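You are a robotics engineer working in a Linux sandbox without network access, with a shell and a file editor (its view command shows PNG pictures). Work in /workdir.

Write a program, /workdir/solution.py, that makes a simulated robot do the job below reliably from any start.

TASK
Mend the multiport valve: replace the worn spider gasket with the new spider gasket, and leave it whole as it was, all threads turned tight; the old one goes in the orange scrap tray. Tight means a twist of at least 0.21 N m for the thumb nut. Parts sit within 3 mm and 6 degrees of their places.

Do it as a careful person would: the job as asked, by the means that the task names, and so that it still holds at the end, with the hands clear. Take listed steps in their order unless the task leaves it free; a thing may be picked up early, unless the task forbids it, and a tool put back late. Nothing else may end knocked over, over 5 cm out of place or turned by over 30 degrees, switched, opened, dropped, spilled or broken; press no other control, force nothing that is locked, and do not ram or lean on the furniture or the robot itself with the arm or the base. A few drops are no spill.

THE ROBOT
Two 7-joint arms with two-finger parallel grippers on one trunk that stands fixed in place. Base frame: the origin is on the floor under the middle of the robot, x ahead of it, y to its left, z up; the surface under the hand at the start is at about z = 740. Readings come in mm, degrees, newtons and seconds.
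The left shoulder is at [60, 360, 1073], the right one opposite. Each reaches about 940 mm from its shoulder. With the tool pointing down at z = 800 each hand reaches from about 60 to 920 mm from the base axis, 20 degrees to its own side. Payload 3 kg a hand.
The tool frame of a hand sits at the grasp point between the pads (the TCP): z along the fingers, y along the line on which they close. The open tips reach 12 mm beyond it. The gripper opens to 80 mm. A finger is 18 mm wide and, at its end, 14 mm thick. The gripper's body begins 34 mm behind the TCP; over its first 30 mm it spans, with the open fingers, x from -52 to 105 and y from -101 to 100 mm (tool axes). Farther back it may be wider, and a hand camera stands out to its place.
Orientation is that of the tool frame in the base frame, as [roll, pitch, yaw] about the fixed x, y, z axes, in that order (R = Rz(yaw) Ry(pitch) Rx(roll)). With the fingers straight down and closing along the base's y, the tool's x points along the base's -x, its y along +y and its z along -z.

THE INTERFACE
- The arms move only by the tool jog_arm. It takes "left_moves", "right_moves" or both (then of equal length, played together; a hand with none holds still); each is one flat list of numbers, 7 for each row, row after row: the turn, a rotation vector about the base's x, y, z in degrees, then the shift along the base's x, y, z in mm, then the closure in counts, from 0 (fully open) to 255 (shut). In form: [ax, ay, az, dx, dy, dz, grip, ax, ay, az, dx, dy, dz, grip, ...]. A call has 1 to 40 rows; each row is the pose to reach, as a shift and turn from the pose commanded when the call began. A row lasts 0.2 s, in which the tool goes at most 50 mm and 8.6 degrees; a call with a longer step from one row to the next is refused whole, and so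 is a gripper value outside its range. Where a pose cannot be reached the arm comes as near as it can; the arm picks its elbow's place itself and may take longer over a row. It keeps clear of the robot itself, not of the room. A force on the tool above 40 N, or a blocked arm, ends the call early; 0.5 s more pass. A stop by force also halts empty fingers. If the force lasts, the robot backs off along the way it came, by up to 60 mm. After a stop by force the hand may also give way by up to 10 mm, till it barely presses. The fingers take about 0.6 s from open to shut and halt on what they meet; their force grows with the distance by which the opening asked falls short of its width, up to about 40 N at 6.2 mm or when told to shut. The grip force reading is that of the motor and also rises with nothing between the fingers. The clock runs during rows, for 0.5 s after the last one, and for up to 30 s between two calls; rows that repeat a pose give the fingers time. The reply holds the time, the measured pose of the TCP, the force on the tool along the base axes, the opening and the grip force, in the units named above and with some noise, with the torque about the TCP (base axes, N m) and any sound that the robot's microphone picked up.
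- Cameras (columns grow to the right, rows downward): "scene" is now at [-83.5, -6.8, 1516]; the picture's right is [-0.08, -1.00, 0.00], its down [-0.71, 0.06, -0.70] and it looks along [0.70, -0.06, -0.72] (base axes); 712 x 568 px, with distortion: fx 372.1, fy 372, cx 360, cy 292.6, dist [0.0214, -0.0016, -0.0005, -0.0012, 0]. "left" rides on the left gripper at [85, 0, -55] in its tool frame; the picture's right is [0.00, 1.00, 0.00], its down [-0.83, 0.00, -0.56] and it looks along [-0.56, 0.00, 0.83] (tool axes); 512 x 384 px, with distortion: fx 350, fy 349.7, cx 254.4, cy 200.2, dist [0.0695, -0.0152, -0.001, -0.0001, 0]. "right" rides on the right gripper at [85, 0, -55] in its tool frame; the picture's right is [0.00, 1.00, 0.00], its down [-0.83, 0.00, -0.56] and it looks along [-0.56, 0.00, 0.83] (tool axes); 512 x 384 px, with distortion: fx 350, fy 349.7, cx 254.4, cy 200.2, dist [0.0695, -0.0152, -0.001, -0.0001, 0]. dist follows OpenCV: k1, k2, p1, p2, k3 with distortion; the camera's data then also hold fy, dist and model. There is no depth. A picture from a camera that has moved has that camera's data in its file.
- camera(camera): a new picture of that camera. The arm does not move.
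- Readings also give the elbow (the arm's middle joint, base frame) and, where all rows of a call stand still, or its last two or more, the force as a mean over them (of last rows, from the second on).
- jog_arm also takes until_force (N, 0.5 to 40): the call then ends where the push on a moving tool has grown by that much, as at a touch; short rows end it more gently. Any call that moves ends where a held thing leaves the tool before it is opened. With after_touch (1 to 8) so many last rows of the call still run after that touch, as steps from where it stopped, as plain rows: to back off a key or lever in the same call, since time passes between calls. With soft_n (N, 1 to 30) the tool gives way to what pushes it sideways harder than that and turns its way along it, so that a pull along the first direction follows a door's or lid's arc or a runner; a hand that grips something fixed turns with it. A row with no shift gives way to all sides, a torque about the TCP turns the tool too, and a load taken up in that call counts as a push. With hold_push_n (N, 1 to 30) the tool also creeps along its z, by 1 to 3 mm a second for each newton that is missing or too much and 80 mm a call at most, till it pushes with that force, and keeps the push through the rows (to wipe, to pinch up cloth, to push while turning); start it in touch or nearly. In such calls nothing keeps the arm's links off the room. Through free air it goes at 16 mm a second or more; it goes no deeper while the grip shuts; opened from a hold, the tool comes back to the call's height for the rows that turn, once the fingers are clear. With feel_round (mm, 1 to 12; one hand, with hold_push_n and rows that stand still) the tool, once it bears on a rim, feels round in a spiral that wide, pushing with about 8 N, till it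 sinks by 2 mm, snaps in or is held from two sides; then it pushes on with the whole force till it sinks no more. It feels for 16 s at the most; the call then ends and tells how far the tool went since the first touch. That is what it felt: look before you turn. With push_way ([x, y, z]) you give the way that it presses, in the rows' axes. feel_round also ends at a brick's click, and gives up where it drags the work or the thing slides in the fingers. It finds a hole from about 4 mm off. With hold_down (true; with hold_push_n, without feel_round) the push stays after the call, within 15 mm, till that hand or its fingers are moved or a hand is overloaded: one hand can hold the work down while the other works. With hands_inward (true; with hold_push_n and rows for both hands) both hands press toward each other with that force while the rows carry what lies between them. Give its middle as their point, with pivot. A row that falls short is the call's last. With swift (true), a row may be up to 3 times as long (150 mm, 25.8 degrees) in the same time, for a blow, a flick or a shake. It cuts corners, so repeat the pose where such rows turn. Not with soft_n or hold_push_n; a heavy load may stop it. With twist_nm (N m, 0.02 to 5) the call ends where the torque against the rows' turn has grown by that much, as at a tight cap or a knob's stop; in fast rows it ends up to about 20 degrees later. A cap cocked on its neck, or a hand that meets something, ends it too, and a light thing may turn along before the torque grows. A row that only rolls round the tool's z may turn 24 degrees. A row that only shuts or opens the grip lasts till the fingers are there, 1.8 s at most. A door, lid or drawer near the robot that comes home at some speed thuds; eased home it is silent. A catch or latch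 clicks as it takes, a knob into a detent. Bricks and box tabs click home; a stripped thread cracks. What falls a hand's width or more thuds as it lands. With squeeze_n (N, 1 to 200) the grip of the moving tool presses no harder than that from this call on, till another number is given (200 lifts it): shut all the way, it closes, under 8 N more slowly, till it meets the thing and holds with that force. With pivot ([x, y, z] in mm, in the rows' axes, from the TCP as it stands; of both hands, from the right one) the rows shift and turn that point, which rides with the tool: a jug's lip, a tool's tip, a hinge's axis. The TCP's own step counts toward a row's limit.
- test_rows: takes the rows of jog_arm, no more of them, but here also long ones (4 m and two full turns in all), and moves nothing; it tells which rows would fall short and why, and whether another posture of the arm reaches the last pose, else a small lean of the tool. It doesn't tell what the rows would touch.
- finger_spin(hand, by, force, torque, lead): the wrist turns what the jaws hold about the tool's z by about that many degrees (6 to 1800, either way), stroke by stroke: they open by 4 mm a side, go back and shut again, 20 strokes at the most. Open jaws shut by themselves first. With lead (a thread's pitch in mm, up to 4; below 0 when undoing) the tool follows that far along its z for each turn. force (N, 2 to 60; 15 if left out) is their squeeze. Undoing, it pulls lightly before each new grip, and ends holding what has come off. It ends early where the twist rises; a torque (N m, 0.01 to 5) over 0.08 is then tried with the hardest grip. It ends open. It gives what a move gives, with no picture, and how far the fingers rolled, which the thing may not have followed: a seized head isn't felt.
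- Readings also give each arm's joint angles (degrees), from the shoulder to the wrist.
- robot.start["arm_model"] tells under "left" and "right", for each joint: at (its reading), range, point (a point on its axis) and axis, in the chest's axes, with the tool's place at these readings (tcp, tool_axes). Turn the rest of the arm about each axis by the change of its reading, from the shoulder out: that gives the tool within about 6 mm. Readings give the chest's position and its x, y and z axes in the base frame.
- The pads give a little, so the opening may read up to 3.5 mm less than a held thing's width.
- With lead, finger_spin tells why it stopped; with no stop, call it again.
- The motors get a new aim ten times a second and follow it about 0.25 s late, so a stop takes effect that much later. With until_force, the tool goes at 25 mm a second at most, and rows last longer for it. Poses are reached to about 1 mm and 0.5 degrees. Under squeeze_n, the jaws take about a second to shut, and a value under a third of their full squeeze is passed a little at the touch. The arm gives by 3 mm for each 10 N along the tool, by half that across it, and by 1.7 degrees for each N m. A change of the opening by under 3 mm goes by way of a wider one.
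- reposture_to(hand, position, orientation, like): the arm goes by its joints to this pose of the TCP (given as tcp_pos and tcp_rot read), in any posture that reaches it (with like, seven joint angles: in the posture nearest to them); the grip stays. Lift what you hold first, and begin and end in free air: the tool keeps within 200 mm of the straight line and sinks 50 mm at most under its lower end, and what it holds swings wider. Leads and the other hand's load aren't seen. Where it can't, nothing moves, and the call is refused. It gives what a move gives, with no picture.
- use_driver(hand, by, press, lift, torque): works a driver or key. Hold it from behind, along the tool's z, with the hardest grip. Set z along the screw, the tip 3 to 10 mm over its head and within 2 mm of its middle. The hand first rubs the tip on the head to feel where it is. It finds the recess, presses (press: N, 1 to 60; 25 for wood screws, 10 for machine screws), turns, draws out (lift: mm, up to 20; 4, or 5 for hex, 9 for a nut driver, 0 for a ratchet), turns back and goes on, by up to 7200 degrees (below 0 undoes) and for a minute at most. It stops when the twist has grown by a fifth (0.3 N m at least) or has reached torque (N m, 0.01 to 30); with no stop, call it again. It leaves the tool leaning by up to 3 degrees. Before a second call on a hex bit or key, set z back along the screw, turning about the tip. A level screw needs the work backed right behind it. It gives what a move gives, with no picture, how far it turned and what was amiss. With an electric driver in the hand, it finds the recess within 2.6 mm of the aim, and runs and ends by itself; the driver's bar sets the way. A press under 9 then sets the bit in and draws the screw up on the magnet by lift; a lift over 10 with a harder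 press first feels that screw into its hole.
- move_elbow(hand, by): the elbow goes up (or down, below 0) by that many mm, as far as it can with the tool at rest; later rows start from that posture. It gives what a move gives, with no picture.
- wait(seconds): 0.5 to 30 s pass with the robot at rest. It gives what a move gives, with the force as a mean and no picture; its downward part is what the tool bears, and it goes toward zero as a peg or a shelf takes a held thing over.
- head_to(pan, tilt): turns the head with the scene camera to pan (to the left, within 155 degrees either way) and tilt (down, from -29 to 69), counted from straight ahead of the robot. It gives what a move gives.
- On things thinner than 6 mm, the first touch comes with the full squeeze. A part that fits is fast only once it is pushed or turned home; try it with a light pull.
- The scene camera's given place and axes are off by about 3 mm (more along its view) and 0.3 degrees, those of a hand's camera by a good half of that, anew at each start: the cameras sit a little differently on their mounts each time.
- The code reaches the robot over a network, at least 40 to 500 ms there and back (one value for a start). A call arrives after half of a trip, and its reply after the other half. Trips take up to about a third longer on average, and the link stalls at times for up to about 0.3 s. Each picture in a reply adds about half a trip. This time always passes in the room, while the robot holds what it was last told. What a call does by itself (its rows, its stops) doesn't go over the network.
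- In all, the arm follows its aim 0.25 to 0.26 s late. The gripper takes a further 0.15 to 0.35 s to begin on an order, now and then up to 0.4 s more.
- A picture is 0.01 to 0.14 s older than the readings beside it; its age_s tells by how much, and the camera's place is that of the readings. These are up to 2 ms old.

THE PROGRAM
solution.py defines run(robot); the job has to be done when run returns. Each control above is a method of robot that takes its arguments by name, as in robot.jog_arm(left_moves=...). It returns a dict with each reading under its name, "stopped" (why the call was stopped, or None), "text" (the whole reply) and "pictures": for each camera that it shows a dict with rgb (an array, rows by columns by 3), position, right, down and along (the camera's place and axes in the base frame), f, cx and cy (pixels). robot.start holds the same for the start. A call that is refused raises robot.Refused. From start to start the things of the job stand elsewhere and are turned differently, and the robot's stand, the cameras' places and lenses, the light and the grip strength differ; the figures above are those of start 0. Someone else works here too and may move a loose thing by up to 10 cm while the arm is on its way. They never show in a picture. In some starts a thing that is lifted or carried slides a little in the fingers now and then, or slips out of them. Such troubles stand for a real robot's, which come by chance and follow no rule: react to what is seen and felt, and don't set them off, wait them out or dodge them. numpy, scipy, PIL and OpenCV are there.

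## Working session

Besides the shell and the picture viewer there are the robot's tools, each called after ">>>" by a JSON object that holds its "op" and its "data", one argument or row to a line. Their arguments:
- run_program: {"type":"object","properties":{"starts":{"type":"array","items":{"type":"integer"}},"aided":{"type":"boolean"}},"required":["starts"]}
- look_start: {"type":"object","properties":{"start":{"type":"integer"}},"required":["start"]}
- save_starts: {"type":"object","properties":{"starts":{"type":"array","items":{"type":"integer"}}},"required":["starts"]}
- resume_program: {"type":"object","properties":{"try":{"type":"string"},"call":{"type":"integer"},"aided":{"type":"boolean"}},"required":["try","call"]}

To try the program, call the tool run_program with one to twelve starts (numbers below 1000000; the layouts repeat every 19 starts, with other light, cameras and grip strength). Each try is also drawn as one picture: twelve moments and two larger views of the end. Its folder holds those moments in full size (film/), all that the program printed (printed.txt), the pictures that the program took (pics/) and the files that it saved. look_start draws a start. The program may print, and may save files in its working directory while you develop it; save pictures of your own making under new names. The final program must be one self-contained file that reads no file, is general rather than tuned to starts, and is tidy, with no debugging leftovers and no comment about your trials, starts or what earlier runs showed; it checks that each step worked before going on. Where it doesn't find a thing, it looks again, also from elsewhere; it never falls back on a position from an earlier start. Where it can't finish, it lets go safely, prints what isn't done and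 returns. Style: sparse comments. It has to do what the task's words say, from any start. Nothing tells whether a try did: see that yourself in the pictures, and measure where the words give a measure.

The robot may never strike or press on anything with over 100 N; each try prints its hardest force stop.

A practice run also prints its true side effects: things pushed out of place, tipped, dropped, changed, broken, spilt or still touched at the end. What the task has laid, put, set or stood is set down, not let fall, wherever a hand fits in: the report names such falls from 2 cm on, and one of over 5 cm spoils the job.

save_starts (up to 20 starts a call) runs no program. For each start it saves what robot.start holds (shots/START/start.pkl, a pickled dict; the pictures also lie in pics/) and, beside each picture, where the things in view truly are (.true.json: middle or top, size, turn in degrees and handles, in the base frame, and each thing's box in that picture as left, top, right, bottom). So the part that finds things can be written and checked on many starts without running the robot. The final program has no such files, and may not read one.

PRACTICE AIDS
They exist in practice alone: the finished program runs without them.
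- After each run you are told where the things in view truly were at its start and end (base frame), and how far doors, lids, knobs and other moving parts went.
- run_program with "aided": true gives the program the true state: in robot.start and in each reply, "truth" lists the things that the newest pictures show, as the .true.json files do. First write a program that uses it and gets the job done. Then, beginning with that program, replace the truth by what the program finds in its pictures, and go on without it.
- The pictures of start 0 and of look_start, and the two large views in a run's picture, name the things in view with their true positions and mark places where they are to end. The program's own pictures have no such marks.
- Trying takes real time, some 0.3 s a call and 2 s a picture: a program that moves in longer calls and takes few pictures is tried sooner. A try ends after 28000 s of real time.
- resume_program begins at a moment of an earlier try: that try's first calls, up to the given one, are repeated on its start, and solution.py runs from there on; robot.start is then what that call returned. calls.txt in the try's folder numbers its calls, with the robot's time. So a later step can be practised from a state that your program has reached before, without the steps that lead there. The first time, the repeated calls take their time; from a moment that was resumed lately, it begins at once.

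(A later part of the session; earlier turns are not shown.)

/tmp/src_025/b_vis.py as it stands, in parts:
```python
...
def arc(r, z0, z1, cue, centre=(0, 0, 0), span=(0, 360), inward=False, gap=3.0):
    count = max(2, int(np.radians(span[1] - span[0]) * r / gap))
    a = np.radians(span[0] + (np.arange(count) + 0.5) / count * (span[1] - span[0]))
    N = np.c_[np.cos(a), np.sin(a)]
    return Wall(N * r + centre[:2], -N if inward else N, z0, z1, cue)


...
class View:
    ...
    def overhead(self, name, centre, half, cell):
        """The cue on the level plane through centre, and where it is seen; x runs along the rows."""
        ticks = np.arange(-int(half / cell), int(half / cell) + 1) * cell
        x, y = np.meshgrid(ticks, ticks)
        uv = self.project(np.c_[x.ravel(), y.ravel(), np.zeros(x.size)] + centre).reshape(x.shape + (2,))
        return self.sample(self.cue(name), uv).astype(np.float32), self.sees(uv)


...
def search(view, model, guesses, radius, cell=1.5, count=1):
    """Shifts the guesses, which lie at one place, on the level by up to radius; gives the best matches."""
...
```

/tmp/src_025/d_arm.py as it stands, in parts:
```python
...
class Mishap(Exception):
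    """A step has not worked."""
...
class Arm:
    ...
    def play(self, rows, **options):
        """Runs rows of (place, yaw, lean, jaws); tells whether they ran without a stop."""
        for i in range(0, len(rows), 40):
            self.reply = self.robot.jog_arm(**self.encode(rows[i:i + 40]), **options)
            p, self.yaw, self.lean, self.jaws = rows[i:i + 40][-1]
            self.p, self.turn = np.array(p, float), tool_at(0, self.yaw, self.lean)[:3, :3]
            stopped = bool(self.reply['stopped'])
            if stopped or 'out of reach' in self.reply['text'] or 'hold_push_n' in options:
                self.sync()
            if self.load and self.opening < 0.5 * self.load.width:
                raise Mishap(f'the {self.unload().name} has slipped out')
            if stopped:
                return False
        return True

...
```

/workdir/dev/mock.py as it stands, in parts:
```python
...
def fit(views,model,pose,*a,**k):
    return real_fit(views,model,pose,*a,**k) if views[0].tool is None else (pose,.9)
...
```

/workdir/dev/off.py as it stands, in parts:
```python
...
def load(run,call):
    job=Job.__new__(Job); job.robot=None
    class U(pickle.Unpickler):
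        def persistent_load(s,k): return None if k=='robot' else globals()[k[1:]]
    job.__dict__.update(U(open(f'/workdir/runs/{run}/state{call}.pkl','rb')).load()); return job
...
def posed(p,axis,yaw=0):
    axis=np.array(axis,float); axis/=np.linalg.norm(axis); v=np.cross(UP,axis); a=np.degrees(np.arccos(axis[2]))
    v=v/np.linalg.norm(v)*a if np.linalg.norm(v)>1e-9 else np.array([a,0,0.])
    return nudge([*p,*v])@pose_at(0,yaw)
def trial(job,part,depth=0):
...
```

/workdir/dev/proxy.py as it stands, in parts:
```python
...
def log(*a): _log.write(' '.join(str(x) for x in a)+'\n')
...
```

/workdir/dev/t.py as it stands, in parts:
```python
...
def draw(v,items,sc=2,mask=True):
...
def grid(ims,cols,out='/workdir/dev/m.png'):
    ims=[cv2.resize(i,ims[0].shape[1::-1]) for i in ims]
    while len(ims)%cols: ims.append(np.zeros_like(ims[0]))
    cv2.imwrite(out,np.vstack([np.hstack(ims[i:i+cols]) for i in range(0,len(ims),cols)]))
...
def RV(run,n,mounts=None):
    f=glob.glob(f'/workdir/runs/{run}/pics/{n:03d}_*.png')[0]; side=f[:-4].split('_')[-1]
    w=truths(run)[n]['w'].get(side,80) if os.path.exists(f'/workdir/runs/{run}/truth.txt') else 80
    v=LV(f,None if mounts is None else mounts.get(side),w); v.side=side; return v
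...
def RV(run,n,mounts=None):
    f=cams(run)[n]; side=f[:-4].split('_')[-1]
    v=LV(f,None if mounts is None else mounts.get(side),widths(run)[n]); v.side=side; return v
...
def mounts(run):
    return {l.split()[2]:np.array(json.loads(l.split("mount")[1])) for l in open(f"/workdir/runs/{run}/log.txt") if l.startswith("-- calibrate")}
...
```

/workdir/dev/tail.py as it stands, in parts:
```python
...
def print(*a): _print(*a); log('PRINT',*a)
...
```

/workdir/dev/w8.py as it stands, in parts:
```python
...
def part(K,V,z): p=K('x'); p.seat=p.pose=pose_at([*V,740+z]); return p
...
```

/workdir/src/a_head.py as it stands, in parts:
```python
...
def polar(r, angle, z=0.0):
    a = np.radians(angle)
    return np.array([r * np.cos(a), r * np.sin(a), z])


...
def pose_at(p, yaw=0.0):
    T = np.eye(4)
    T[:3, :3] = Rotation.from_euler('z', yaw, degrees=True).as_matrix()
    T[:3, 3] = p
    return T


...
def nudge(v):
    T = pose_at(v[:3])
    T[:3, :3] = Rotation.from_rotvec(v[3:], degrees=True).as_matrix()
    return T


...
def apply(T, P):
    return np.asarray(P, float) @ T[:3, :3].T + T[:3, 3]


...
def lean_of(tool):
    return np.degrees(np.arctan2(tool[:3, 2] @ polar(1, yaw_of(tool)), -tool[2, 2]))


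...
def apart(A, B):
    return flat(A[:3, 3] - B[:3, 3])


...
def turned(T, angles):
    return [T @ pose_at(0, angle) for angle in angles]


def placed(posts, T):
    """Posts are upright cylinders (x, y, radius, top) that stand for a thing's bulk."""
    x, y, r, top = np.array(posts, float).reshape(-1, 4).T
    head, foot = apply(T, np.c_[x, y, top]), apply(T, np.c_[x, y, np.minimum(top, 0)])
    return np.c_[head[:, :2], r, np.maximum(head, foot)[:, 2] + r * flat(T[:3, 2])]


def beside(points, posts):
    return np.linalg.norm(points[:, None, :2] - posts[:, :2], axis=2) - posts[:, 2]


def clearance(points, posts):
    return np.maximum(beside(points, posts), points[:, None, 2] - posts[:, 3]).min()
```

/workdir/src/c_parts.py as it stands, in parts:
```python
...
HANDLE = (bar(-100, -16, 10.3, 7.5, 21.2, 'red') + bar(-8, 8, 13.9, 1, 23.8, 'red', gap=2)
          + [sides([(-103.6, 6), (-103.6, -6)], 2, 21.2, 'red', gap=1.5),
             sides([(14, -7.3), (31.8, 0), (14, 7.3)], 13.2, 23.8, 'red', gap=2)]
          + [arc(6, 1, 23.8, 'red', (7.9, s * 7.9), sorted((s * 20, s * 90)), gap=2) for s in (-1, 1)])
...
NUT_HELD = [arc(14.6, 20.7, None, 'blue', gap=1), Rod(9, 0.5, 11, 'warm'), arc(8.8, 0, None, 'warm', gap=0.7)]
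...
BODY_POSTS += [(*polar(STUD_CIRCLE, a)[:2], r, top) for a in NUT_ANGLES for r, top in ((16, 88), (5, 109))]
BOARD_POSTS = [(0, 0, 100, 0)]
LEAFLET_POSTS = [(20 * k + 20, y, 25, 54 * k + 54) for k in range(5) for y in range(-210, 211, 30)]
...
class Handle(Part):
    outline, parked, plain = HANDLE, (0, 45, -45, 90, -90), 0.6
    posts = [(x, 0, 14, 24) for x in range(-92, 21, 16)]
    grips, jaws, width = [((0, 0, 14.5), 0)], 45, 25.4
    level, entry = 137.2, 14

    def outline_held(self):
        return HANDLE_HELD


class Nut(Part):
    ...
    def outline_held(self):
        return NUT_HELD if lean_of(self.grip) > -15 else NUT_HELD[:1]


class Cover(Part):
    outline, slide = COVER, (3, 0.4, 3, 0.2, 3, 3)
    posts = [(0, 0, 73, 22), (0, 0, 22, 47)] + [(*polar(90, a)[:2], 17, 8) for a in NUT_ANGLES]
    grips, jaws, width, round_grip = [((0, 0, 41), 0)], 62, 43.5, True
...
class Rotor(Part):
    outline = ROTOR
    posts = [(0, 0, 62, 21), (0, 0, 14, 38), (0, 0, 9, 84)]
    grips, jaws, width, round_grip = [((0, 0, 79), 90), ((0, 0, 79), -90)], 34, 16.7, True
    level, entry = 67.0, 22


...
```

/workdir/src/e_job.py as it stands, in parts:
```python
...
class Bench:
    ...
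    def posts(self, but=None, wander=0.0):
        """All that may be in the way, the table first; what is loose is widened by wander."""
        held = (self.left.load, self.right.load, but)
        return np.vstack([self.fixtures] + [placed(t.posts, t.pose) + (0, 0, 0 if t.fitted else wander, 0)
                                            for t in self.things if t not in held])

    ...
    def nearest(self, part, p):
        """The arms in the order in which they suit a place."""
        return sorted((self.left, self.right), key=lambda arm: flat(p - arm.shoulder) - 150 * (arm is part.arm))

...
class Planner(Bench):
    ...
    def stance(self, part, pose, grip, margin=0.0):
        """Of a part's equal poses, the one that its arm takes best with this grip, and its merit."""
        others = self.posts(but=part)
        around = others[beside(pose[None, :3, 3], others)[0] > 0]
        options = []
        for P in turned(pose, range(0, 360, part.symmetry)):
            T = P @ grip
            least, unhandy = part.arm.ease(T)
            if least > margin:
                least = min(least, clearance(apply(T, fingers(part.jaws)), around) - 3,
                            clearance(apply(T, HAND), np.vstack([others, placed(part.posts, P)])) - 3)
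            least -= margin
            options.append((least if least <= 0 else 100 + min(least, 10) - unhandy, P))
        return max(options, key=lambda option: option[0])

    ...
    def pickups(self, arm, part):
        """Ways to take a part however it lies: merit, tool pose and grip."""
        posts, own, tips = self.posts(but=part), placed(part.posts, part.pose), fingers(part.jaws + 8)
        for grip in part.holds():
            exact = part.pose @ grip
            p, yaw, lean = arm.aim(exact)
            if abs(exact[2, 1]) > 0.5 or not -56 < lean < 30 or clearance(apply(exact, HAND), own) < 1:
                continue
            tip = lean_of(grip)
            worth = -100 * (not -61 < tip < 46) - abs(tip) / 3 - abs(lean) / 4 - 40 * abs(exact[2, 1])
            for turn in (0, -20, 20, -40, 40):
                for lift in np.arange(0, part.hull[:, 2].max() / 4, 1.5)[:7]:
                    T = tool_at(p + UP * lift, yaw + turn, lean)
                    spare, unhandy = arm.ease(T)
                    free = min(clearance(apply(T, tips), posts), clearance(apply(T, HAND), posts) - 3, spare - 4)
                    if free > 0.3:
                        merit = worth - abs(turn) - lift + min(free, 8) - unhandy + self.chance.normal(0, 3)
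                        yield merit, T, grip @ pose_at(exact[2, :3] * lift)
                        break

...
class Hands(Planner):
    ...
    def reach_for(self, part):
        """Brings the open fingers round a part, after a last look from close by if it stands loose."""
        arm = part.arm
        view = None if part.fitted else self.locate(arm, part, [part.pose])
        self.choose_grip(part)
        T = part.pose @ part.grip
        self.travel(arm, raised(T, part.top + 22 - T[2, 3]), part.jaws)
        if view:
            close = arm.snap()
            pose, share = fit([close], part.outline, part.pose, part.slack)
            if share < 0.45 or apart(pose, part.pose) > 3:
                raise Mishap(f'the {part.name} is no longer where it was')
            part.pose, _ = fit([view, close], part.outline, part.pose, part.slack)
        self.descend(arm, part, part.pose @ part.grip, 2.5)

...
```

View /workdir/dev/m.png

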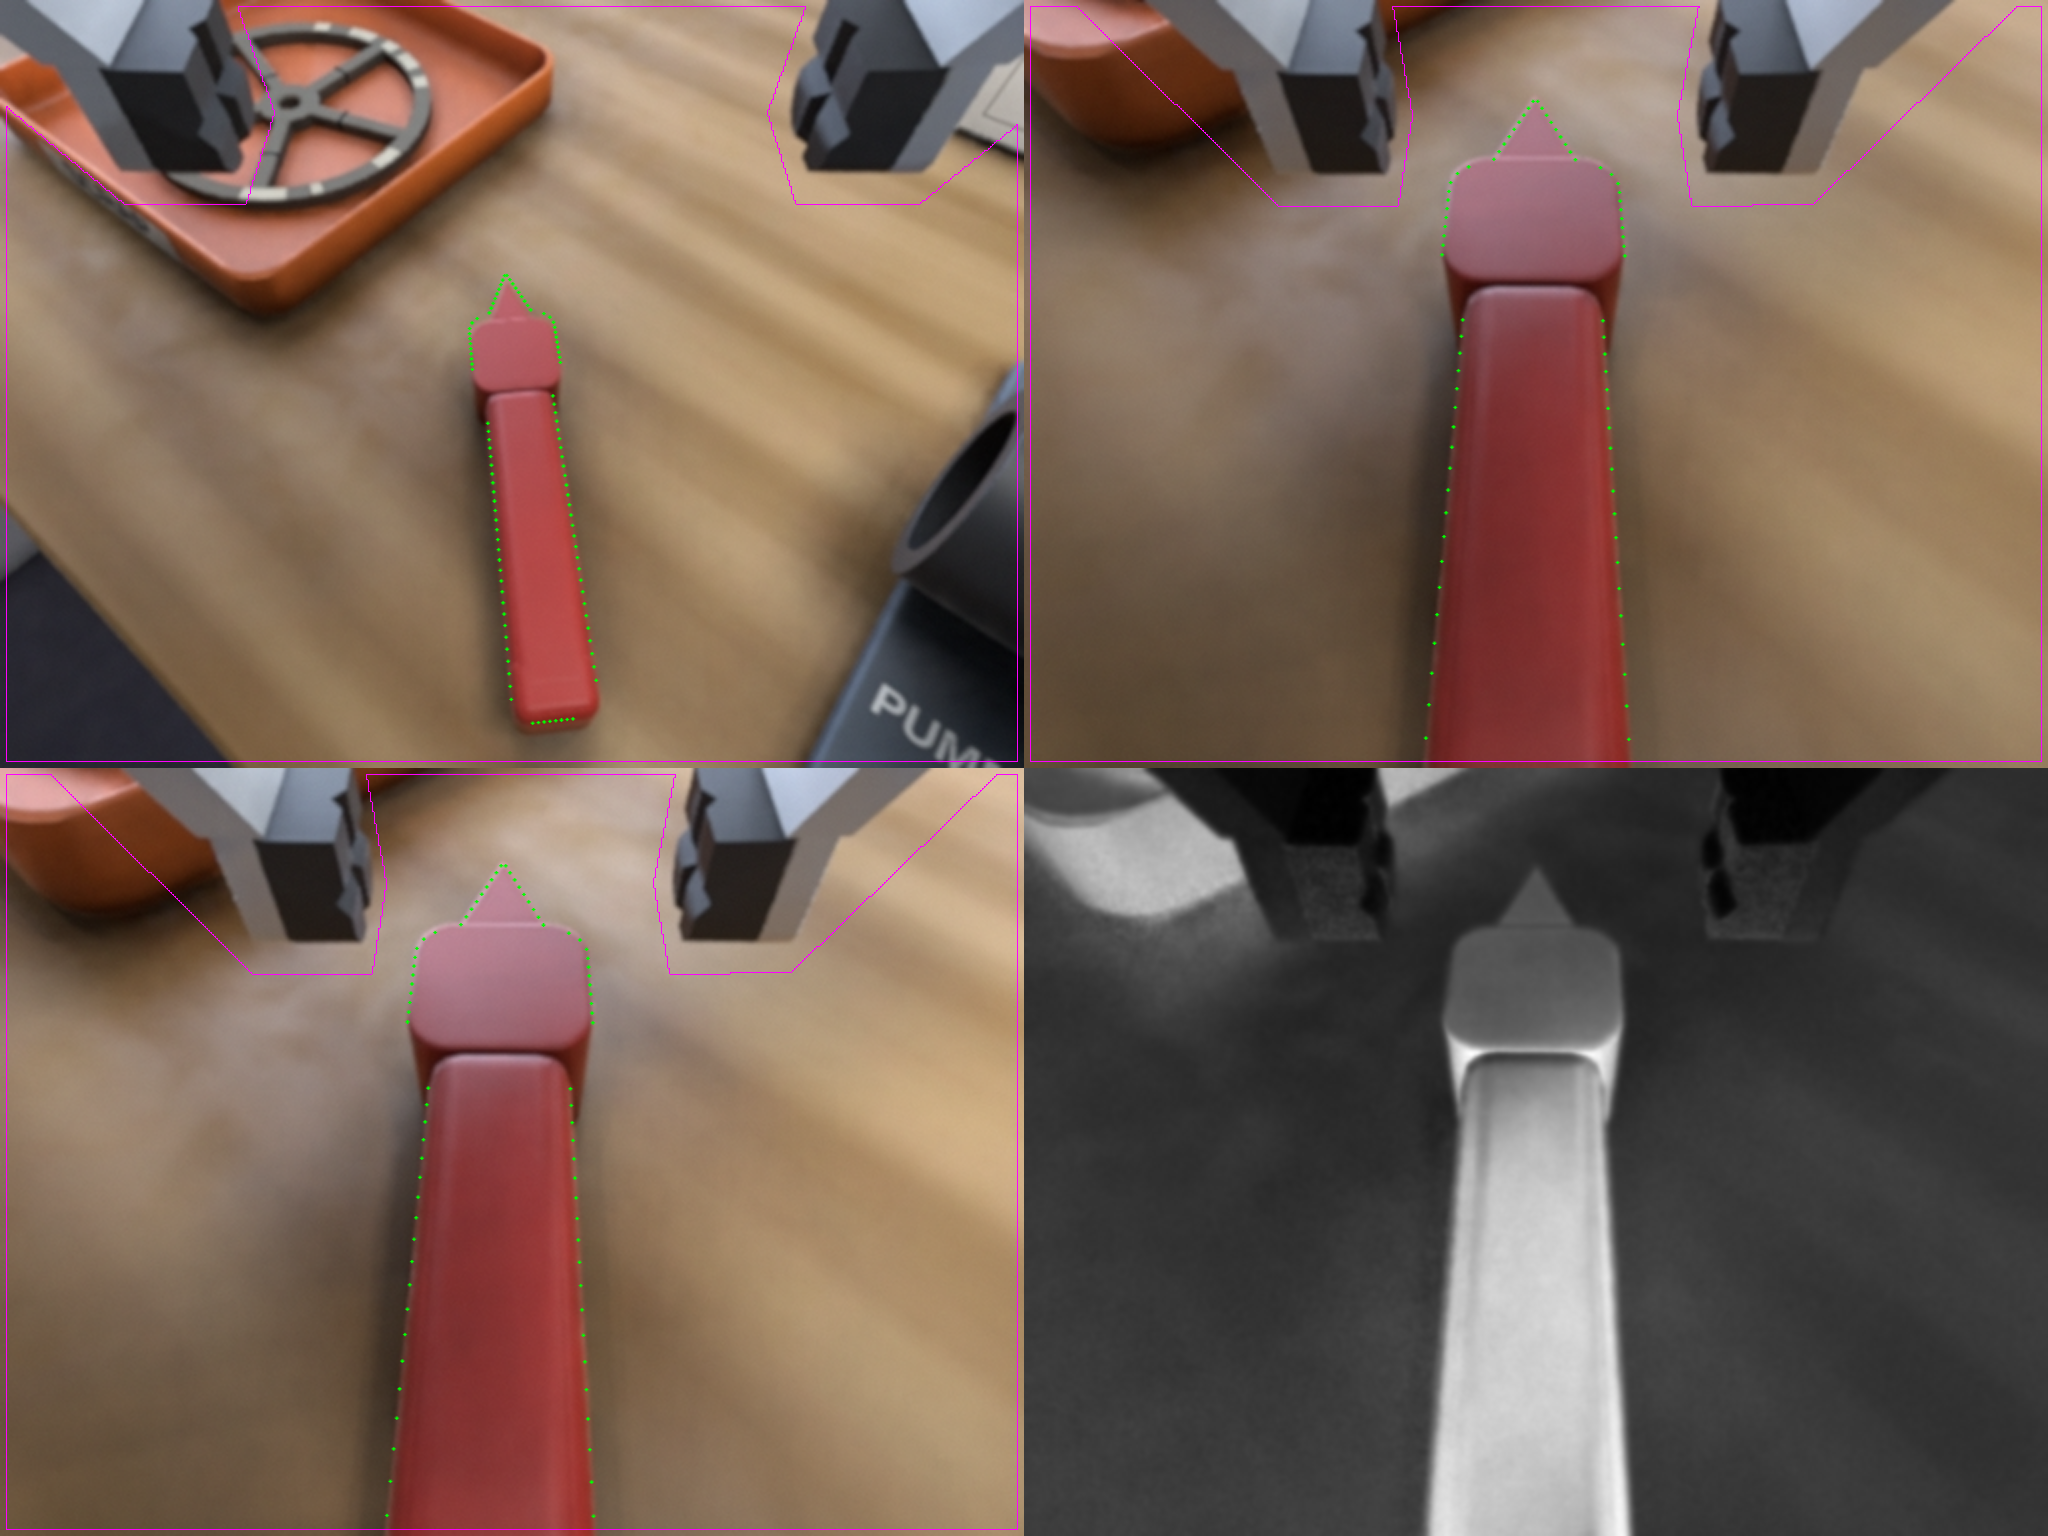

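```bash
cd /workdir; python3 - <<'E'
import re,glob,collections
import numpy as np
D=collections.defaultdict(list)
for f in sorted(glob.glob('runs/027*/log.txt')):
    s=f.split('/')[1][9:]
    L=open(f).read().split('\n')
    for i,l in enumerate(L):
        if l.startswith('-- found new gasket'):
            q=[float(x.split('q ')[1]) for x in L[i-6:i] if x.startswith('   pair')]
            j=i
            while not L[j].startswith('-- sightings'): j-=1
            D['newfound'].append((s,max(q),L[j].split('q')[1][:4],i-j))
        if l.startswith('-- calibrate'): D['cal'].append(float(re.search(r' q (\S+)',l)[1]))
        m=re.match(r'-- reach_for (\w+ ?\w*?)(?: \d)? \[.*q \[(\S+)\s+(\S+?)\s*\]',l)
        if m and 'cam' in ''.join(L[i-5:i]): D['close '+m[1]].append(float(m[2]))
        m=re.match(r'-- spot (\w+ ?\w*?)(?: \d)? \[.*q \[(.*)\]',l)
        if m: D['spot '+m[1]].append(max(map(float,m[2].split())))
        if l.startswith('-- spot') and 'None' in l: print(s,l)
        m=re.match(r'-- regard (\w+ ?\w*?)(?: \d)? slide.*q \[(.*)\]',l)
        if m: D['regard '+m[1]].append(max(map(float,m[2].split())))
        m=re.match(r'-- sink (\w+ ?\w*?)(?: \d)? (True|False) off \[(.*)\]',l)
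        if m: D['sink '+m[1]].append(float(m[3].split()[2])); 
        if m and m[2]=='False': print(s,l)
        if 'feel_ro' in l: print(s,'feel',L[i-3][:60],[x for x in L[i:i+8] if x.startswith('-- sink')][:1])
        m=re.match(r'-- lies_at (\w+ ?\w*?)(?: \d)? True \[(.*)\] yaw (\S+) tilt (\S+) q (\S+)',l)
        if m and 'cam' in L[i-1]: D['insp '+m[1]].append(float(m[5])); v=list(map(float,m[2].split())); D['inspxy '+m[1]].append(np.hypot(*v[:2])); D['inspz '+m[1]].append(v[2]); D['insptilt '+m[1]].append(float(m[4])); D['inspyaw '+m[1]].append(float(m[3]))
        if l.startswith('-- twist'): D['twist '+l.split()[2]].append(float(l.split()[3]))
for k,v in sorted(D.items()):
    if k=='newfound': print(v)
    else: print(f'{k:22s} n={len(v):3d} min {min(v):.2f} med {np.median(v):.2f} max {max(v):.2f}')
E
for f in runs/027*; do tail -n 3 $f/log.txt | grep '^#' | tail -1 | cut -c1-14; done
```

```text
114 feel #230 656.9 jog right_m=5,until_f=6 p[680.7 -112.2 913.1] r[1 []
114 feel      >> the right tool went since the first touch: [-0.7, 6. ['-- sink rotor True off [-0.71  2.24 -0.1 ]']
114 feel #268 729.7 jog right_m=2 p[626.9 -186.3 878.7] r[180.0 0.7 - ['-- sink thumb nut 3 True off [ 0.36  2.41 -0.57]']
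114 feel #311 843.2 jog left_mo=2 p[627.4 -33.1 877.7] r[-179.8 0.5 1 ['-- sink thumb nut 2 True off [ 0.26 -2.41  0.32]']
114 feel #455 1237.0 jog right_m=2 p[680.7 -109.8 908.5] r[179.9 0.5  ['-- sink handle True off [ 0.03 -1.63 -0.25]']
117 feel #174 520.6 jog right_m=2 p[653.4 -129.3 845.7] r[180.0 0.2 - ['-- sink new gasket True off [-0.63 -0.25  0.43]']
117 feel #226 665.5 jog right_m=2 p[680.2 -109.9 921.7] r[-179.6 0.2  ['-- sink cover True off [ 1.61  0.79 -0.16]']
117 feel #245 703.4 jog right_m=2 p[628.7 -186.7 878.8] r[179.8 0.3 - ['-- sink thumb nut 3 True off [-0.76  1.08  0.72]']
118 feel #238 665.3 jog right_m=2 p[778.8 -109.2 919.1] r[179.8 0.0 - ['-- sink cover True off [-0.92 -0.49 -0.02]']
118 feel #258 701.1 jog right_m=2 p[725.9 -185.7 876.7] r[-179.9 0.1  ['-- sink thumb nut 3 True off [1.17 0.73 0.33]']
118 feel #337 922.4 jog right_m=2 p[871.4 -112.0 876.8] r[-179.7 -29. ['-- sink thumb nut 1 True off [-0.75  0.9   1.06]']
118 feel #417 1129.0 jog right_m=2 p[781.9 -110.0 908.5] r[179.8 -0.1 ['-- sink handle True off [-0.81 -0.37  0.24]']
121 feel #289 823.0 jog left_mo=6,until_f=6 p[730.8 38.6 911.2] r[179 []
121 feel      >> the left tool went since the first touch: [-0.6, 6.9 ['-- sink rotor True off [-0.78  1.81  0.1 ]']
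121 feel #401 1106.4 jog left_mo=2 p[822.6 39.1 877.2] r[179.8 -29.8  ['-- sink thumb nut 1 True off [-0.19  0.83  0.82]']
121 feel #483 1329.6 jog left_mo=2 p[730.4 39.0 909.1] r[-179.9 0.3 - ['-- sink handle True off [-0.36  0.13  0.5 ]']
122 feel #173 513.4 jog right_m=5,until_f=6 p[653.1 -29.2 844.4] r[17 ['-- sink new gasket True off [-0.29 -1.13  0.63]']
122 feel #212 628.5 jog right_m=2 p[679.4 -10.7 922.4] r[-179.9 0.1 - ['-- sink cover True off [ 0.59 -0.19  0.12]']
124 feel #327 963.6 jog right_m=6,until_f=6 p[680.2 -110.7 909.2] r[1 ['-- sink handle True off [-0.93 -0.64  0.35]']
125 feel #232 656.2 jog right_m=2 p[627.9 -136.8 877.7] r[-180.0 0.4  ['-- sink thumb nut 3 True off [-0.34  0.64  0.6 ]']
125 feel #358 1008.8 jog right_m=2 p[680.5 -59.9 908.9] r[-180.0 -0.3 ['-- sink handle True off [-0.38 -0.07  0.41]']
126 feel #250 753.0 jog right_m=2 p[752.1 -78.6 844.2] r[179.9 0.8 -1 ['-- sink new gasket True off [-0.58 -0.52  0.55]']
126 feel #526 1476.2 jog right_m=6,until_f=6 p[779.9 -59.5 909.3] r[1 ['-- sink handle True off [-0.88 -0.6   0.49]']
129 feel #191 606.4 jog right_m=2 p[729.0 -109.0 913.2] r[179.9 0.3 - []
129 feel      >> the right tool went since the first touch: [-0.5, -7 ['-- sink rotor True off [ 2.   -2.63 -0.11]']
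131 feel #190 591.8 jog right_m=2 p[654.4 20.6 846.5] r[179.8 -0.3 -1 ['-- sink new gasket True off [0.35 0.62 0.1 ]']
131 feel #268 794.5 jog right_m=2 p[626.5 -36.6 876.9] r[-179.9 -0.2  ['-- sink thumb nut 3 True off [-0.43  0.41  0.51]']
131 feel #420 1230.1 jog left_mo=2 p[680.2 40.4 909.8] r[179.8 0.0 18 ['-- sink handle True off [-1.24  0.88  0.36]']
132 feel #400 1093.6 jog right_m=2 p[679.6 -60.9 910.9] r[179.7 -0.7  ['-- sink handle True off [-0.63  0.04  0.56]']
cal                    n= 36 min 0.76 med 0.90 max 0.91
close cover            n= 12 min 0.80 med 0.84 max 0.88
close handle           n= 11 min 0.83 med 0.98 max 1.00
close new gasket       n= 12 min 0.87 med 0.93 max 0.95
close rotor            n= 16 min 0.89 med 0.92 max 0.95
close thumb nut        n= 37 min 0.65 med 0.84 max 0.95
close worn gasket      n=  2 min 0.14 med 0.24 max 0.33
insp cover             n= 12 min 0.60 med 0.62 max 0.65
insp handle            n= 11 min 0.90 med 0.95 max 0.97
insp rotor             n= 12 min 0.85 med 0.88 max 0.92
insp thumb nut         n= 33 min 0.57 med 0.81 max 0.95
insptilt cover         n= 12 min 0.00 med 0.10 max 0.10
insptilt handle        n= 11 min 2.60 med 3.70 max 4.20
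insptilt rotor         n= 12 min 0.30 med 0.60 max 0.70
insptilt thumb nut     n= 33 min 0.10 med 1.40 max 2.00
inspxy cover           n= 12 min 0.23 med 0.71 max 1.67
inspxy handle          n= 11 min 0.05 med 0.49 max 1.65
inspxy rotor           n= 12 min 0.35 med 1.08 max 2.16
inspxy thumb nut       n= 33 min 0.05 med 0.49 max 2.14
inspyaw cover          n= 12 min -0.30 med 0.10 max 0.60
inspyaw handle         n= 11 min -0.20 med 0.20 max 0.60
inspyaw rotor          n= 12 min -1.10 med 1.20 max 2.00
inspyaw thumb nut      n= 33 min 0.00 med 0.00 max 0.00
inspz cover            n= 12 min -0.09 med 0.16 max 0.53
inspz handle           n= 11 min -0.05 med 0.54 max 0.96
inspz rotor            n= 12 min -1.04 med -0.72 max -0.38
inspz thumb nut        n= 33 min -7.21 med -6.62 max -2.79
[('114', 0.85, '0.91', 8), ('117', 0.81, '0.85', 7), ('118', 0.82, '0.85', 8), ('121', 0.82, '0.93', 7), ('122', 0.8, '0.88', 7), ('124', 0.83, '0.92', 8), ('125', 0.81, '0.94', 8), ('126', 0.81, '0.85', 8), ('129', 0.77, '0.91', 9), ('130', 0.73, '0.88', 8), ('131', 0.85, '0.91', 7), ('132', 0.83, '0.94', 8)]
regard cover           n= 24 min 0.79 med 0.94 max 0.95
regard handle          n= 23 min 0.96 med 1.00 max 1.00
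regard new gasket      n= 12 min 0.60 med 0.64 max 0.71
regard rotor           n= 25 min 0.85 med 0.89 max 0.92
regard thumb nut       n= 70 min 0.65 med 0.96 max 1.00
regard worn gasket     n= 12 min 0.69 med 0.89 max 0.90
sink cover             n= 12 min -0.16 med 0.21 max 0.77
sink handle            n= 11 min -0.25 med 0.35 max 0.56
sink new gasket        n= 12 min 0.10 med 0.67 max 1.83
sink rotor             n= 12 min -0.11 med 0.12 max 0.45
sink thumb nut         n= 33 min -0.57 med 1.01 max 2.09
spot cover             n= 18 min 0.60 med 0.86 max 0.89
spot handle            n= 28 min 0.78 med 0.94 max 0.96
spot new gasket        n= 26 min 0.96 med 0.98 max 1.00
spot rotor             n= 16 min 0.86 med 0.95 max 0.95
spot scrap tray        n= 40 min 0.55 med 0.75 max 0.83
spot thumb nut         n= 52 min 0.96 med 1.00 max 1.00
spot worn gasket       n= 24 min 0.71 med 0.80 max 0.92
twist True             n= 33 min 2113.82 med 2188.78 max 2233.44
#464 1256.1 jo
#368 1062.8 jo
#426 1144.7 jo
#492 1345.6 jo
#361 1014.9 jo
#336 983.9 jog
#367 1025.2 jo
#535 1496.8 jo
#284 923.8 jog
#390 1265.1 jo
#429 1249.5 jo
#409 1108.7 jo
```

```bash
cd /workdir; rm -rf /tmp/src_027; cp -r src /tmp/src_027; python3 - <<'E'
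import re
def sub(f,a,b):
    s=open(f).read(); assert s.count(a)==1,(a,s.count(a)); open(f,'w').write(s.replace(a,b))
sub('src/c_parts.py',"[((0, 0, 79), 90), ((0, 0, 79), -90)]","[((0, 0, 69), 90), ((0, 0, 69), -90)]")
sub('src/c_parts.py',"BOARD_POSTS = [(0, 0, 100, 0)]","BOARD_POSTS = [(0, 0, 100, -14)] + [(*polar(58, a)[:2], 14, 0) for a in range(36, 360, 72)]")
sub('src/d_arm.py',"self.opening < 0.5 * self.load.width:","self.opening < 3:")
sub('src/e_job.py',"""            if share < 0.45 or apart(pose, part.pose) > 3:
                raise Mishap(f'the {part.name} is no longer where it was')
            part.pose, _ = fit([view, close], part.outline, part.pose, part.slack)""","""            if share < 0.5 or apart(pose, part.pose) > 6:
                raise Mishap(f'the {part.name} is no longer where it was')
            part.pose, _ = fit([view, close], part.outline, pose, part.slack, reaches=(2.5, 2.5))""")
sub('src/c_parts.py',"""    outline, parked, plain = HANDLE, (0, 45, -45, 90, -90), 0.6
""","""    outline, parked, plain, leeway = HANDLE, (0, 45, -45, 90, -90), 0.6, (2.5, 2.5, 6, 4)
""")
E
cat > dev/w23.py <<'E'
exec(open('/workdir/dev/t.py').read())
run='027_start129'; M=mounts(run)
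vs=[RV(run,n,M) for n in (229,231)]
# plate thickness: the level at which the two views agree
for z in range(740,756,2):
    a,b=[v.overhead('light',np.array([770,-410,z]),30,.5)[0] for v in vs]
    a,b=[x-cv2.GaussianBlur(x,(0,0),10) for x in (a,b)]
    print(z,round(np.corrcoef(a.ravel(),b.ravel())[0,1],3))
P=pose_at([759.2,-419.3,760.4],65.9)
m=[arc(14,0,0,'red',polar(58,a)) for a in range(36,360,72)]+[arc(100,-14,-14,'red')]
grid([draw(v,[(m,P)]) for v in vs],2)
E
python3 dev/w23.py; cat dev/x3.py; cat dev/mock.py | head -60
```

```text
740 0.216
742 0.393
744 0.567
746 0.711
748 0.795
750 0.81
752 0.765
754 0.678

# practice only: let go of the load now and then, to exercise the recovery
_play=Arm.play; _rng=[]; _dropped={}
RATE=0.008; SEED=2
def _pl(self,rows,**options):
    if not _rng: _rng.append(np.random.default_rng([SEED,int(abs(self.robot.start['left_tcp_pos'][0])*10)]))
    rng=_rng[0]; part=self.load
    if part and 'hold_push_n' not in options and _dropped.get(part.name,0)<2 and rng.random()<RATE*len(rows):
        k=int(rng.integers(len(rows))); _dropped[part.name]=_dropped.get(part.name,0)+1
        log('** FUMBLE',part.name,'row',k,'of',len(rows),'at',rows[min(k+2,len(rows)-1)][0],options)
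        cut=rows[:k]+[(p,y,l,part.width+7) for p,y,l,_ in rows[k:k+3]]
        rest=rows[k+3:] or rows[-1:]; rows=cut+[cut[-1]]*3+[(*cut[-1][:3],0)]*2
        self.load=None
        ok=_play(self,rows,**options)
        if not ok: _play(self,self.leg([],jaws=0,rest=2))
        self.load=part
        if self.opening<0.5*part.width: raise Mishap(f'the {self.unload().name} has slipped out')
        log('** still held'); return ok and _play(self,rest,**options)
    return _play(self,rows,**options)
Arm.play=_pl
# geometry-only dry run: real scene picture, ideal arms, no contacts
import sys,pickle,glob,json,time
import numpy as np
np.set_printoptions(precision=1,suppress=True,linewidth=200)
for f in sorted(glob.glob('/workdir/src/*.py')): exec(compile(open(f).read(),f,'exec'))
real_search,real_fit=search,fit
class Fake:
    class Refused(Exception): pass
    def __init__(s,n):
        s.start=pickle.load(open(f'/workdir/shots/{n}/start.pkl','rb')); s.r=dict(s.start); s.t=0; s.calls=0; s.pics=0; s.width=0; s.spun=0; s.minspare=99
        s.home=(sorted(glob.glob(f'/workdir/runs/016_start{n}/pics/*scene.png'))+[None,None])[1]
        s.truth={o['name']:o for o in json.load(open(glob.glob(f'/workdir/shots/{n}/pics/*scene.true.json')[0]))['things']}
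    def head_to(s,**k): pass
    def camera(s,camera):
        s.pics+=1; p=dict(s.start['pictures'][camera])
        if camera=='scene' and s.home: p=json.load(open(s.home.replace('.png','.json'))); p['rgb']=cv2.imread(s.home)[:,:,::-1].copy()
        if camera!='scene':
            a=getattr(job,camera); C=a.tool@a.eye; p.update(position=C[:3,3],right=C[:3,0],down=C[:3,1],along=C[:3,2])
        return {'pictures':{camera:p}}
    def jog_arm(s,**k):
        side='left' if 'left_moves' in k else 'right'; a=getattr(job,side); rows=np.array(k[side+'_moves']).reshape(-1,7); assert len(rows)<=40
        T0=a.tool; last=T0; stopped=None; s.calls+=1; s.t+=.7+.2*len(rows)
        for r in rows:
            T=np.eye(4); T[:3,:3]=Rotation.from_rotvec(r[:3],degrees=True).as_matrix()@T0[:3,:3]; T[:3,3]=T0[:3,3]+r[3:6]
            v=Rotation.from_matrix((inv(last)@T)[:3,:3]).as_rotvec(degrees=True); m=3 if k.get('swift') else 1
            assert np.linalg.norm(T[:3,3]-last[:3,3])<=50*m and (np.linalg.norm(v)<=8.6*m or (flat(v)<.01 and abs(v[2])<=24)),(v,k.keys())
            if a.spare(T)<-3: s.minspare=min(s.minspare,a.spare(T))
            if 'twist_nm' in k:
                if s.spun>2100: stopped='twist'; T=last; break
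                s.spun+=np.linalg.norm(v)
            last=T
        if k.get('until_force')==4: T[2,3]+=8; stopped='force'
        if k.get('until_force')==3.5: T[2,3]+=10; stopped='force'
        if k.get('until_force')==5 and a.load: T[2,3]+=5; stopped='force'; s.spun=0
        s.r=dict(s.r); s.r[side+'_moment']=[0,0,.4]
        s.r=dict(s.r); s.r[side+'_tcp_pos']=T[:3,3]; s.r[side+'_tcp_rot']=Rotation.from_matrix(T[:3,:3]).as_euler('xyz',degrees=True)
        w=80*(1-rows[-1,6]/255); s.r[side+'_grip_width']=w if w>1 else s.width
        j=list(s.r[side+'_joint angles']); j[6]=a.sign*(a.aim(T)[1]-a.bearing(T[:3,3])); s.r[side+'_joint angles']=j
        s.r['stopped']=stopped; s.r['text']=''
        return s.r
def search(view,model,guesses,radius,cell=1.5,count=1):
    if view.tool is None: return real_search(view,model,guesses,radius,cell,count)
    if model is VALVE: c=robot.truth['valve cover']['centre']; return [(pose_at([round(c[0]-16,-1),c[1],740]),1)]
    return [(guesses[0],1)]
def fit(views,model,pose,*a,**k):
    return real_fit(views,model,pose,*a,**k) if views[0].tool is None else (pose,.9)
class J(Job):
    def spot(s,view,thing,guess): return guess
    def take(s,part): robot.width=part.width; Job.take(s,part)
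    def find(s,part): pass
    def tour(s,arm,pose,stops):
        r=Job.tour(s,arm,pose,stops); tours.append(len(r)); return r
    def choose_grip(s,part):
        Job.choose_grip(s,part); arm=part.arm; p,y,l=arm.aim(part.pose@part.grip)
        if VERB: print('   grip',part.name,arm.side,p,round(y),round(l),round(arm.spare(part.pose@part.grip)))
        if abs(l)>4: spots.append(f'<{part.name[:5]} {l:.0f}>')
    def swing(s,arm,p,lean):
        r=Job.swing(s,arm,p,lean)
        if abs(lean)>4: spots.append(f'swing {r[1]-r[0]:.0f}')
        return r
```

View /workdir/dev/m.png

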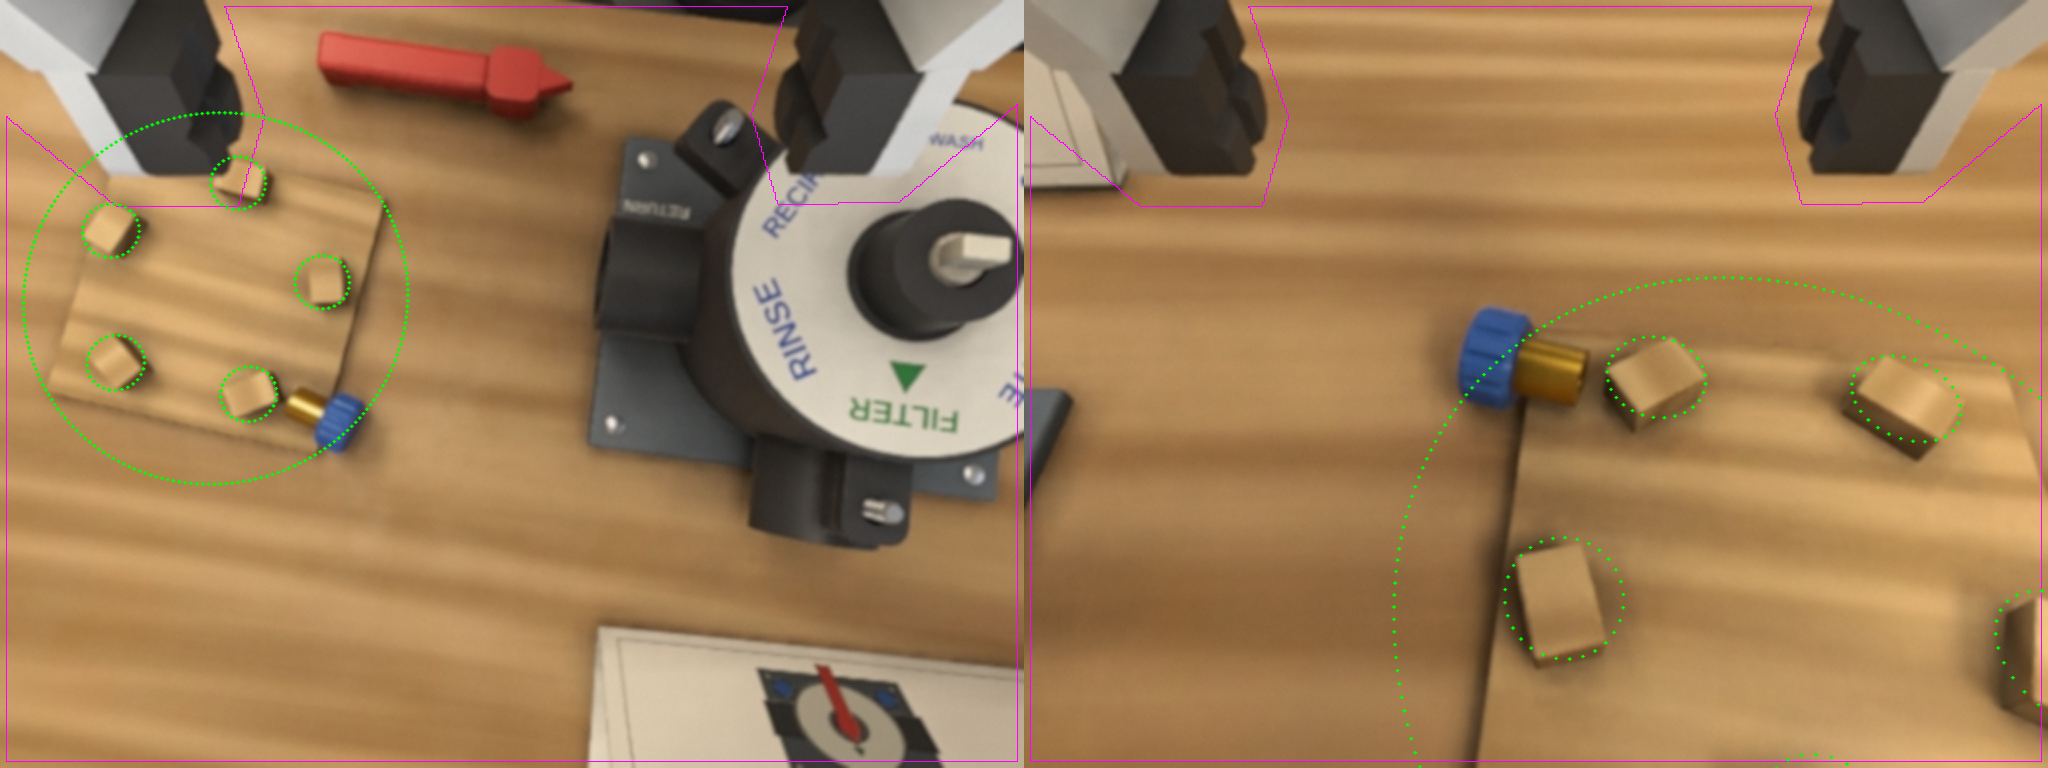

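```bash
cd /workdir; python3 - <<'E'
def sub(f,a,b):
    s=open(f).read(); assert s.count(a)==1,(a,s.count(a)); open(f,'w').write(s.replace(a,b))
sub('src/e_job.py',"around = others[beside(pose[None, :3, 3], others)[0] > 0]","around = others[others[:, 3] > pose[2, 3] + 2]")
sub('src/a_head.py',"points[:, None, 2] - posts[:, 3]).min()","points[:, None, 2] - posts[:, 3]).min(initial=1000)")
sub('src/c_parts.py',"""        return NUT_HELD if lean_of(self.grip) > -15 else NUT_HELD[:1]
""","""        return NUT_HELD if lean_of(self.grip) > -15 else NUT_HELD[:1]

    def holds(self):
        by_the_ends = [nudge([0, 0, 17, roll, 0, 0]) for roll in (-90, 90)]
        return super().holds() + [T @ grip for T in turned(np.eye(4), range(0, 360, 15)) for grip in by_the_ends]
""")
sub('src/e_job.py',"            tip = lean_of(grip)\n","            tip = lean_of(grip) if abs(grip[2, 1]) < 0.5 else 180\n")
E
cat > dev/w24.py <<'E'
exec(open('/workdir/dev/off.py').read())
import re
def prep(run,step):
    call=[int(l.split()[-1]) for l in open(f'/workdir/runs/{run}/log.txt') if l.startswith(f'== CHECKPOINT {step} ')][0]
    job=load(run,call)
    first=load(run,[int(l.split()[-1]) for l in open(f'/workdir/runs/{run}/log.txt') if l.startswith(f'== CHECKPOINT 0 ')][0])
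    job.fixtures=np.vstack([first.fixtures[:-1],placed(BOARD_POSTS,first.new.pose)]) if first.fixtures[-1,2]==100 else first.fixtures
    job.board=first.new.pose
    return job
if __name__=='__main__':
    job=prep('027_start129',10); p=job.nuts[2]; p.pose=posed([812,-368.6,754],[.23,.97,.1],0); trial(job,p); trial(job,p)
    rng=np.random.default_rng(int(sys.argv[2]))
    run=sys.argv[1]; job=prep(run,10); p=job.nuts[2]; V=job.valve[:3,3]
    out=[]
    while len(out)<150:
        c=V+polar(rng.uniform(90,330),rng.uniform(0,360),12)
        if c[0]<V[0]-150 or c[0]>V[0]+200: continue
        ax=polar(np.sin(np.radians(74)),rng.uniform(0,360),np.cos(np.radians(74)))
        P=posed(c-17*ax,ax,rng.uniform(0,30)); posts=job.posts(but=p)[1:]
        pts=apply(P,[(0,0,3),(0,0,17),(0,0,31)]); d=beside(pts,posts)
        hit=(d<np.array([[7],[9],[13]])).any(0)
        if (posts[hit,3]>job.table+8).any(): continue
        if hit.any(): P[2,3]+=posts[hit,3].max()-job.table
        p.pose=P; best=None
        for arm in job.nearest(p,c):
            o=sorted(job.pickups(arm,p),key=lambda o:-o[0])
            if o: best=o[0]; break
        kind='none' if best is None else 'ends' if abs(best[2][2,1])>.5 else 'head'
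        out.append((*(c-V)[:2],kind,np.degrees(np.arctan2(ax[1],ax[0]))))
    import collections; print(run,V,collections.Counter(o[2] for o in out))
    print([(round(o[0]),round(o[1]),round(o[3])) for o in out if o[2]=='none'])
E
nproc; for r in 129 126 131 114; do python3 dev/w24.py 027_start$r 1 > /tmp/o$r.txt 2>&1 & done; wait; cat /tmp/o129.txt; for r in 126 131 114; do tail -n 2 /tmp/o$r.txt; done
```

```text
2
Still running in the background as job /tmp/bash_jobs.1000/2fc33d1f9a41 (pid 8369).
```

```bash
cat /tmp/bash_jobs.1000/2fc33d1f9a41/stdout
```

```text
2
 right 67 pickups 3.6 s
     -60 (array([ 817.5, -345.4,  762.4]), np.float64(98.01648380978654), np.float64(-54.8473942226393)) tip 30
     -63 (array([ 817.5, -345.4,  762.4]), np.float64(-85.05017002871367), np.float64(24.939499729259776)) tip -60
     -64 (array([ 817.5, -345.4,  762.4]), np.float64(98.01648380978654), np.float64(-39.87519885594963)) tip 45
 414 setdowns 2.6 s
     22 (array([ 693.3, -618.6,  764.8]), np.float64(0.0), np.float64(29.999999999999996)) [ 699.1 -620.   740.2] yaw -90.0 tilt 0.0 axis [0.0, -0.0, 1.0]
     21 (array([ 705. , -634.3,  764.8]), np.float64(60.0), np.float64(30.000000000000004)) [ 709.1 -630.   740.2] yaw -30.0 tilt 0.0 axis [-0.0, 0.0, 1.0]
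 right 230 pickups 3.4 s
     9 (array([ 699.1, -620. ,  764.2]), np.float64(30.0), np.float64(7.016709298534876e-15)) tip 0
     5 (array([ 699.1, -620. ,  764.2]), np.float64(-60.0), np.float64(7.016709298534876e-15)) tip 0
     4 (array([ 699.1, -620. ,  764.2]), np.float64(-89.99999999999999), np.float64(7.016709298534876e-15)) tip 0
 426 setdowns 1.8 s
     34 (array([ 699.1, -620. ,  764.2]), np.float64(-45.000000000000014), np.float64(7.016709298534876e-15)) [ 699.1 -620.   740.2] yaw -165.0 tilt 0.0 axis [-0.0, 0.0, 1.0]
     33 (array([ 709.1, -630. ,  764.2]), np.float64(-30.00000000000003), np.float64(7.016709298534876e-15)) [ 709.1 -630.   740.2] yaw -150.0 tilt 0.0 axis [-0.0, 0.0, 1.0]
027_start129 [ 729.1 -110.   740.2] Counter({'head': 102, 'none': 29, 'ends': 19})
[(118, 67, -52), (156, 7, -128), (136, 67, 93), (138, -10, -87), (116, -79, 6), (122, -38, 56), (46, 90, 69), (89, 77, 168), (93, 51, 98), (121, 89, 172), (97, 283, 37), (112, -66, 57), (155, -37, 95), (152, 19, 104), (48, 82, 112), (150, 92, 133), (120, 81, -33), (98, 45, 32), (143, 32, -83), (75, 123, 125), (187, -125, -50), (115, 96, 157), (68, -74, 120), (131, -34, -71), (150, -33, 143), (78, 63, -173), (140, -40, 70), (151, -108, 6), (143, 230, 130)]
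027_start126 [779.3 -59.6 740.3] Counter({'head': 94, 'none': 41, 'ends': 15})
[(118, 67, -52), (156, 7, -128), (136, 67, 93), (178, 186, 135), (123, -195, -98), (128, 174, -13), (92, -132, 45), (138, -10, -87), (116, -79, 6), (122, -38, 56), (46, 90, 69), (89, 77, 168), (93, 51, 98), (121, 89, 172), (97, 283, 37), (112, -66, 57), (152, 19, 104), (48, 82, 112), (131, -119, 75), (150, 92, 133), (181, 194, 118), (120, 81, -33), (58, -119, 108), (98, 45, 32), (148, 155, -171), (143, 32, -83), (75, 123, 125), (115, 96, 157), (86, -119, -104), (68, -74, 120), (152, 125, -164), (115, -142, 111), (131, -34, -71), (169, -275, 4), (78, 63, -173), (112, 151, 4), (140, -40, 70), (66, -128, -138), (122, 130, 164), (185, 216, 167), (183, 199, 134)]
027_start131 [680.6  39.7 740.5] Counter({'head': 117, 'none': 19, 'ends': 14})
[(178, 186, 135), (128, 174, -13), (92, -132, 45), (116, -79, 6), (46, 90, 69), (89, 77, 168), (93, 51, 98), (188, 192, -70), (112, -66, 57), (48, 82, 112), (58, -119, 108), (98, 45, 32), (86, -119, -104), (68, -74, 120), (78, 63, -173), (112, 151, 4), (134, -124, 120), (66, -128, -138), (120, -83, 101)]
027_start114 [ 681.1 -110.6  740.2] Counter({'head': 112, 'none': 24, 'ends': 14})
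[(118, 67, -52), (156, 7, -128), (136, 67, 93), (138, -10, -87), (122, -38, 56), (46, 90, 69), (89, 77, 168), (166, 64, -130), (93, 51, 98), (165, -60, -68), (112, -66, 57), (155, -37, 95), (152, 19, 104), (48, 82, 112), (150, 92, 133), (120, 81, -33), (98, 45, 32), (143, 32, -83), (68, -74, 120), (131, -34, -71), (150, -33, 143), (167, 42, 48), (78, 63, -173), (140, -40, 70)]
```

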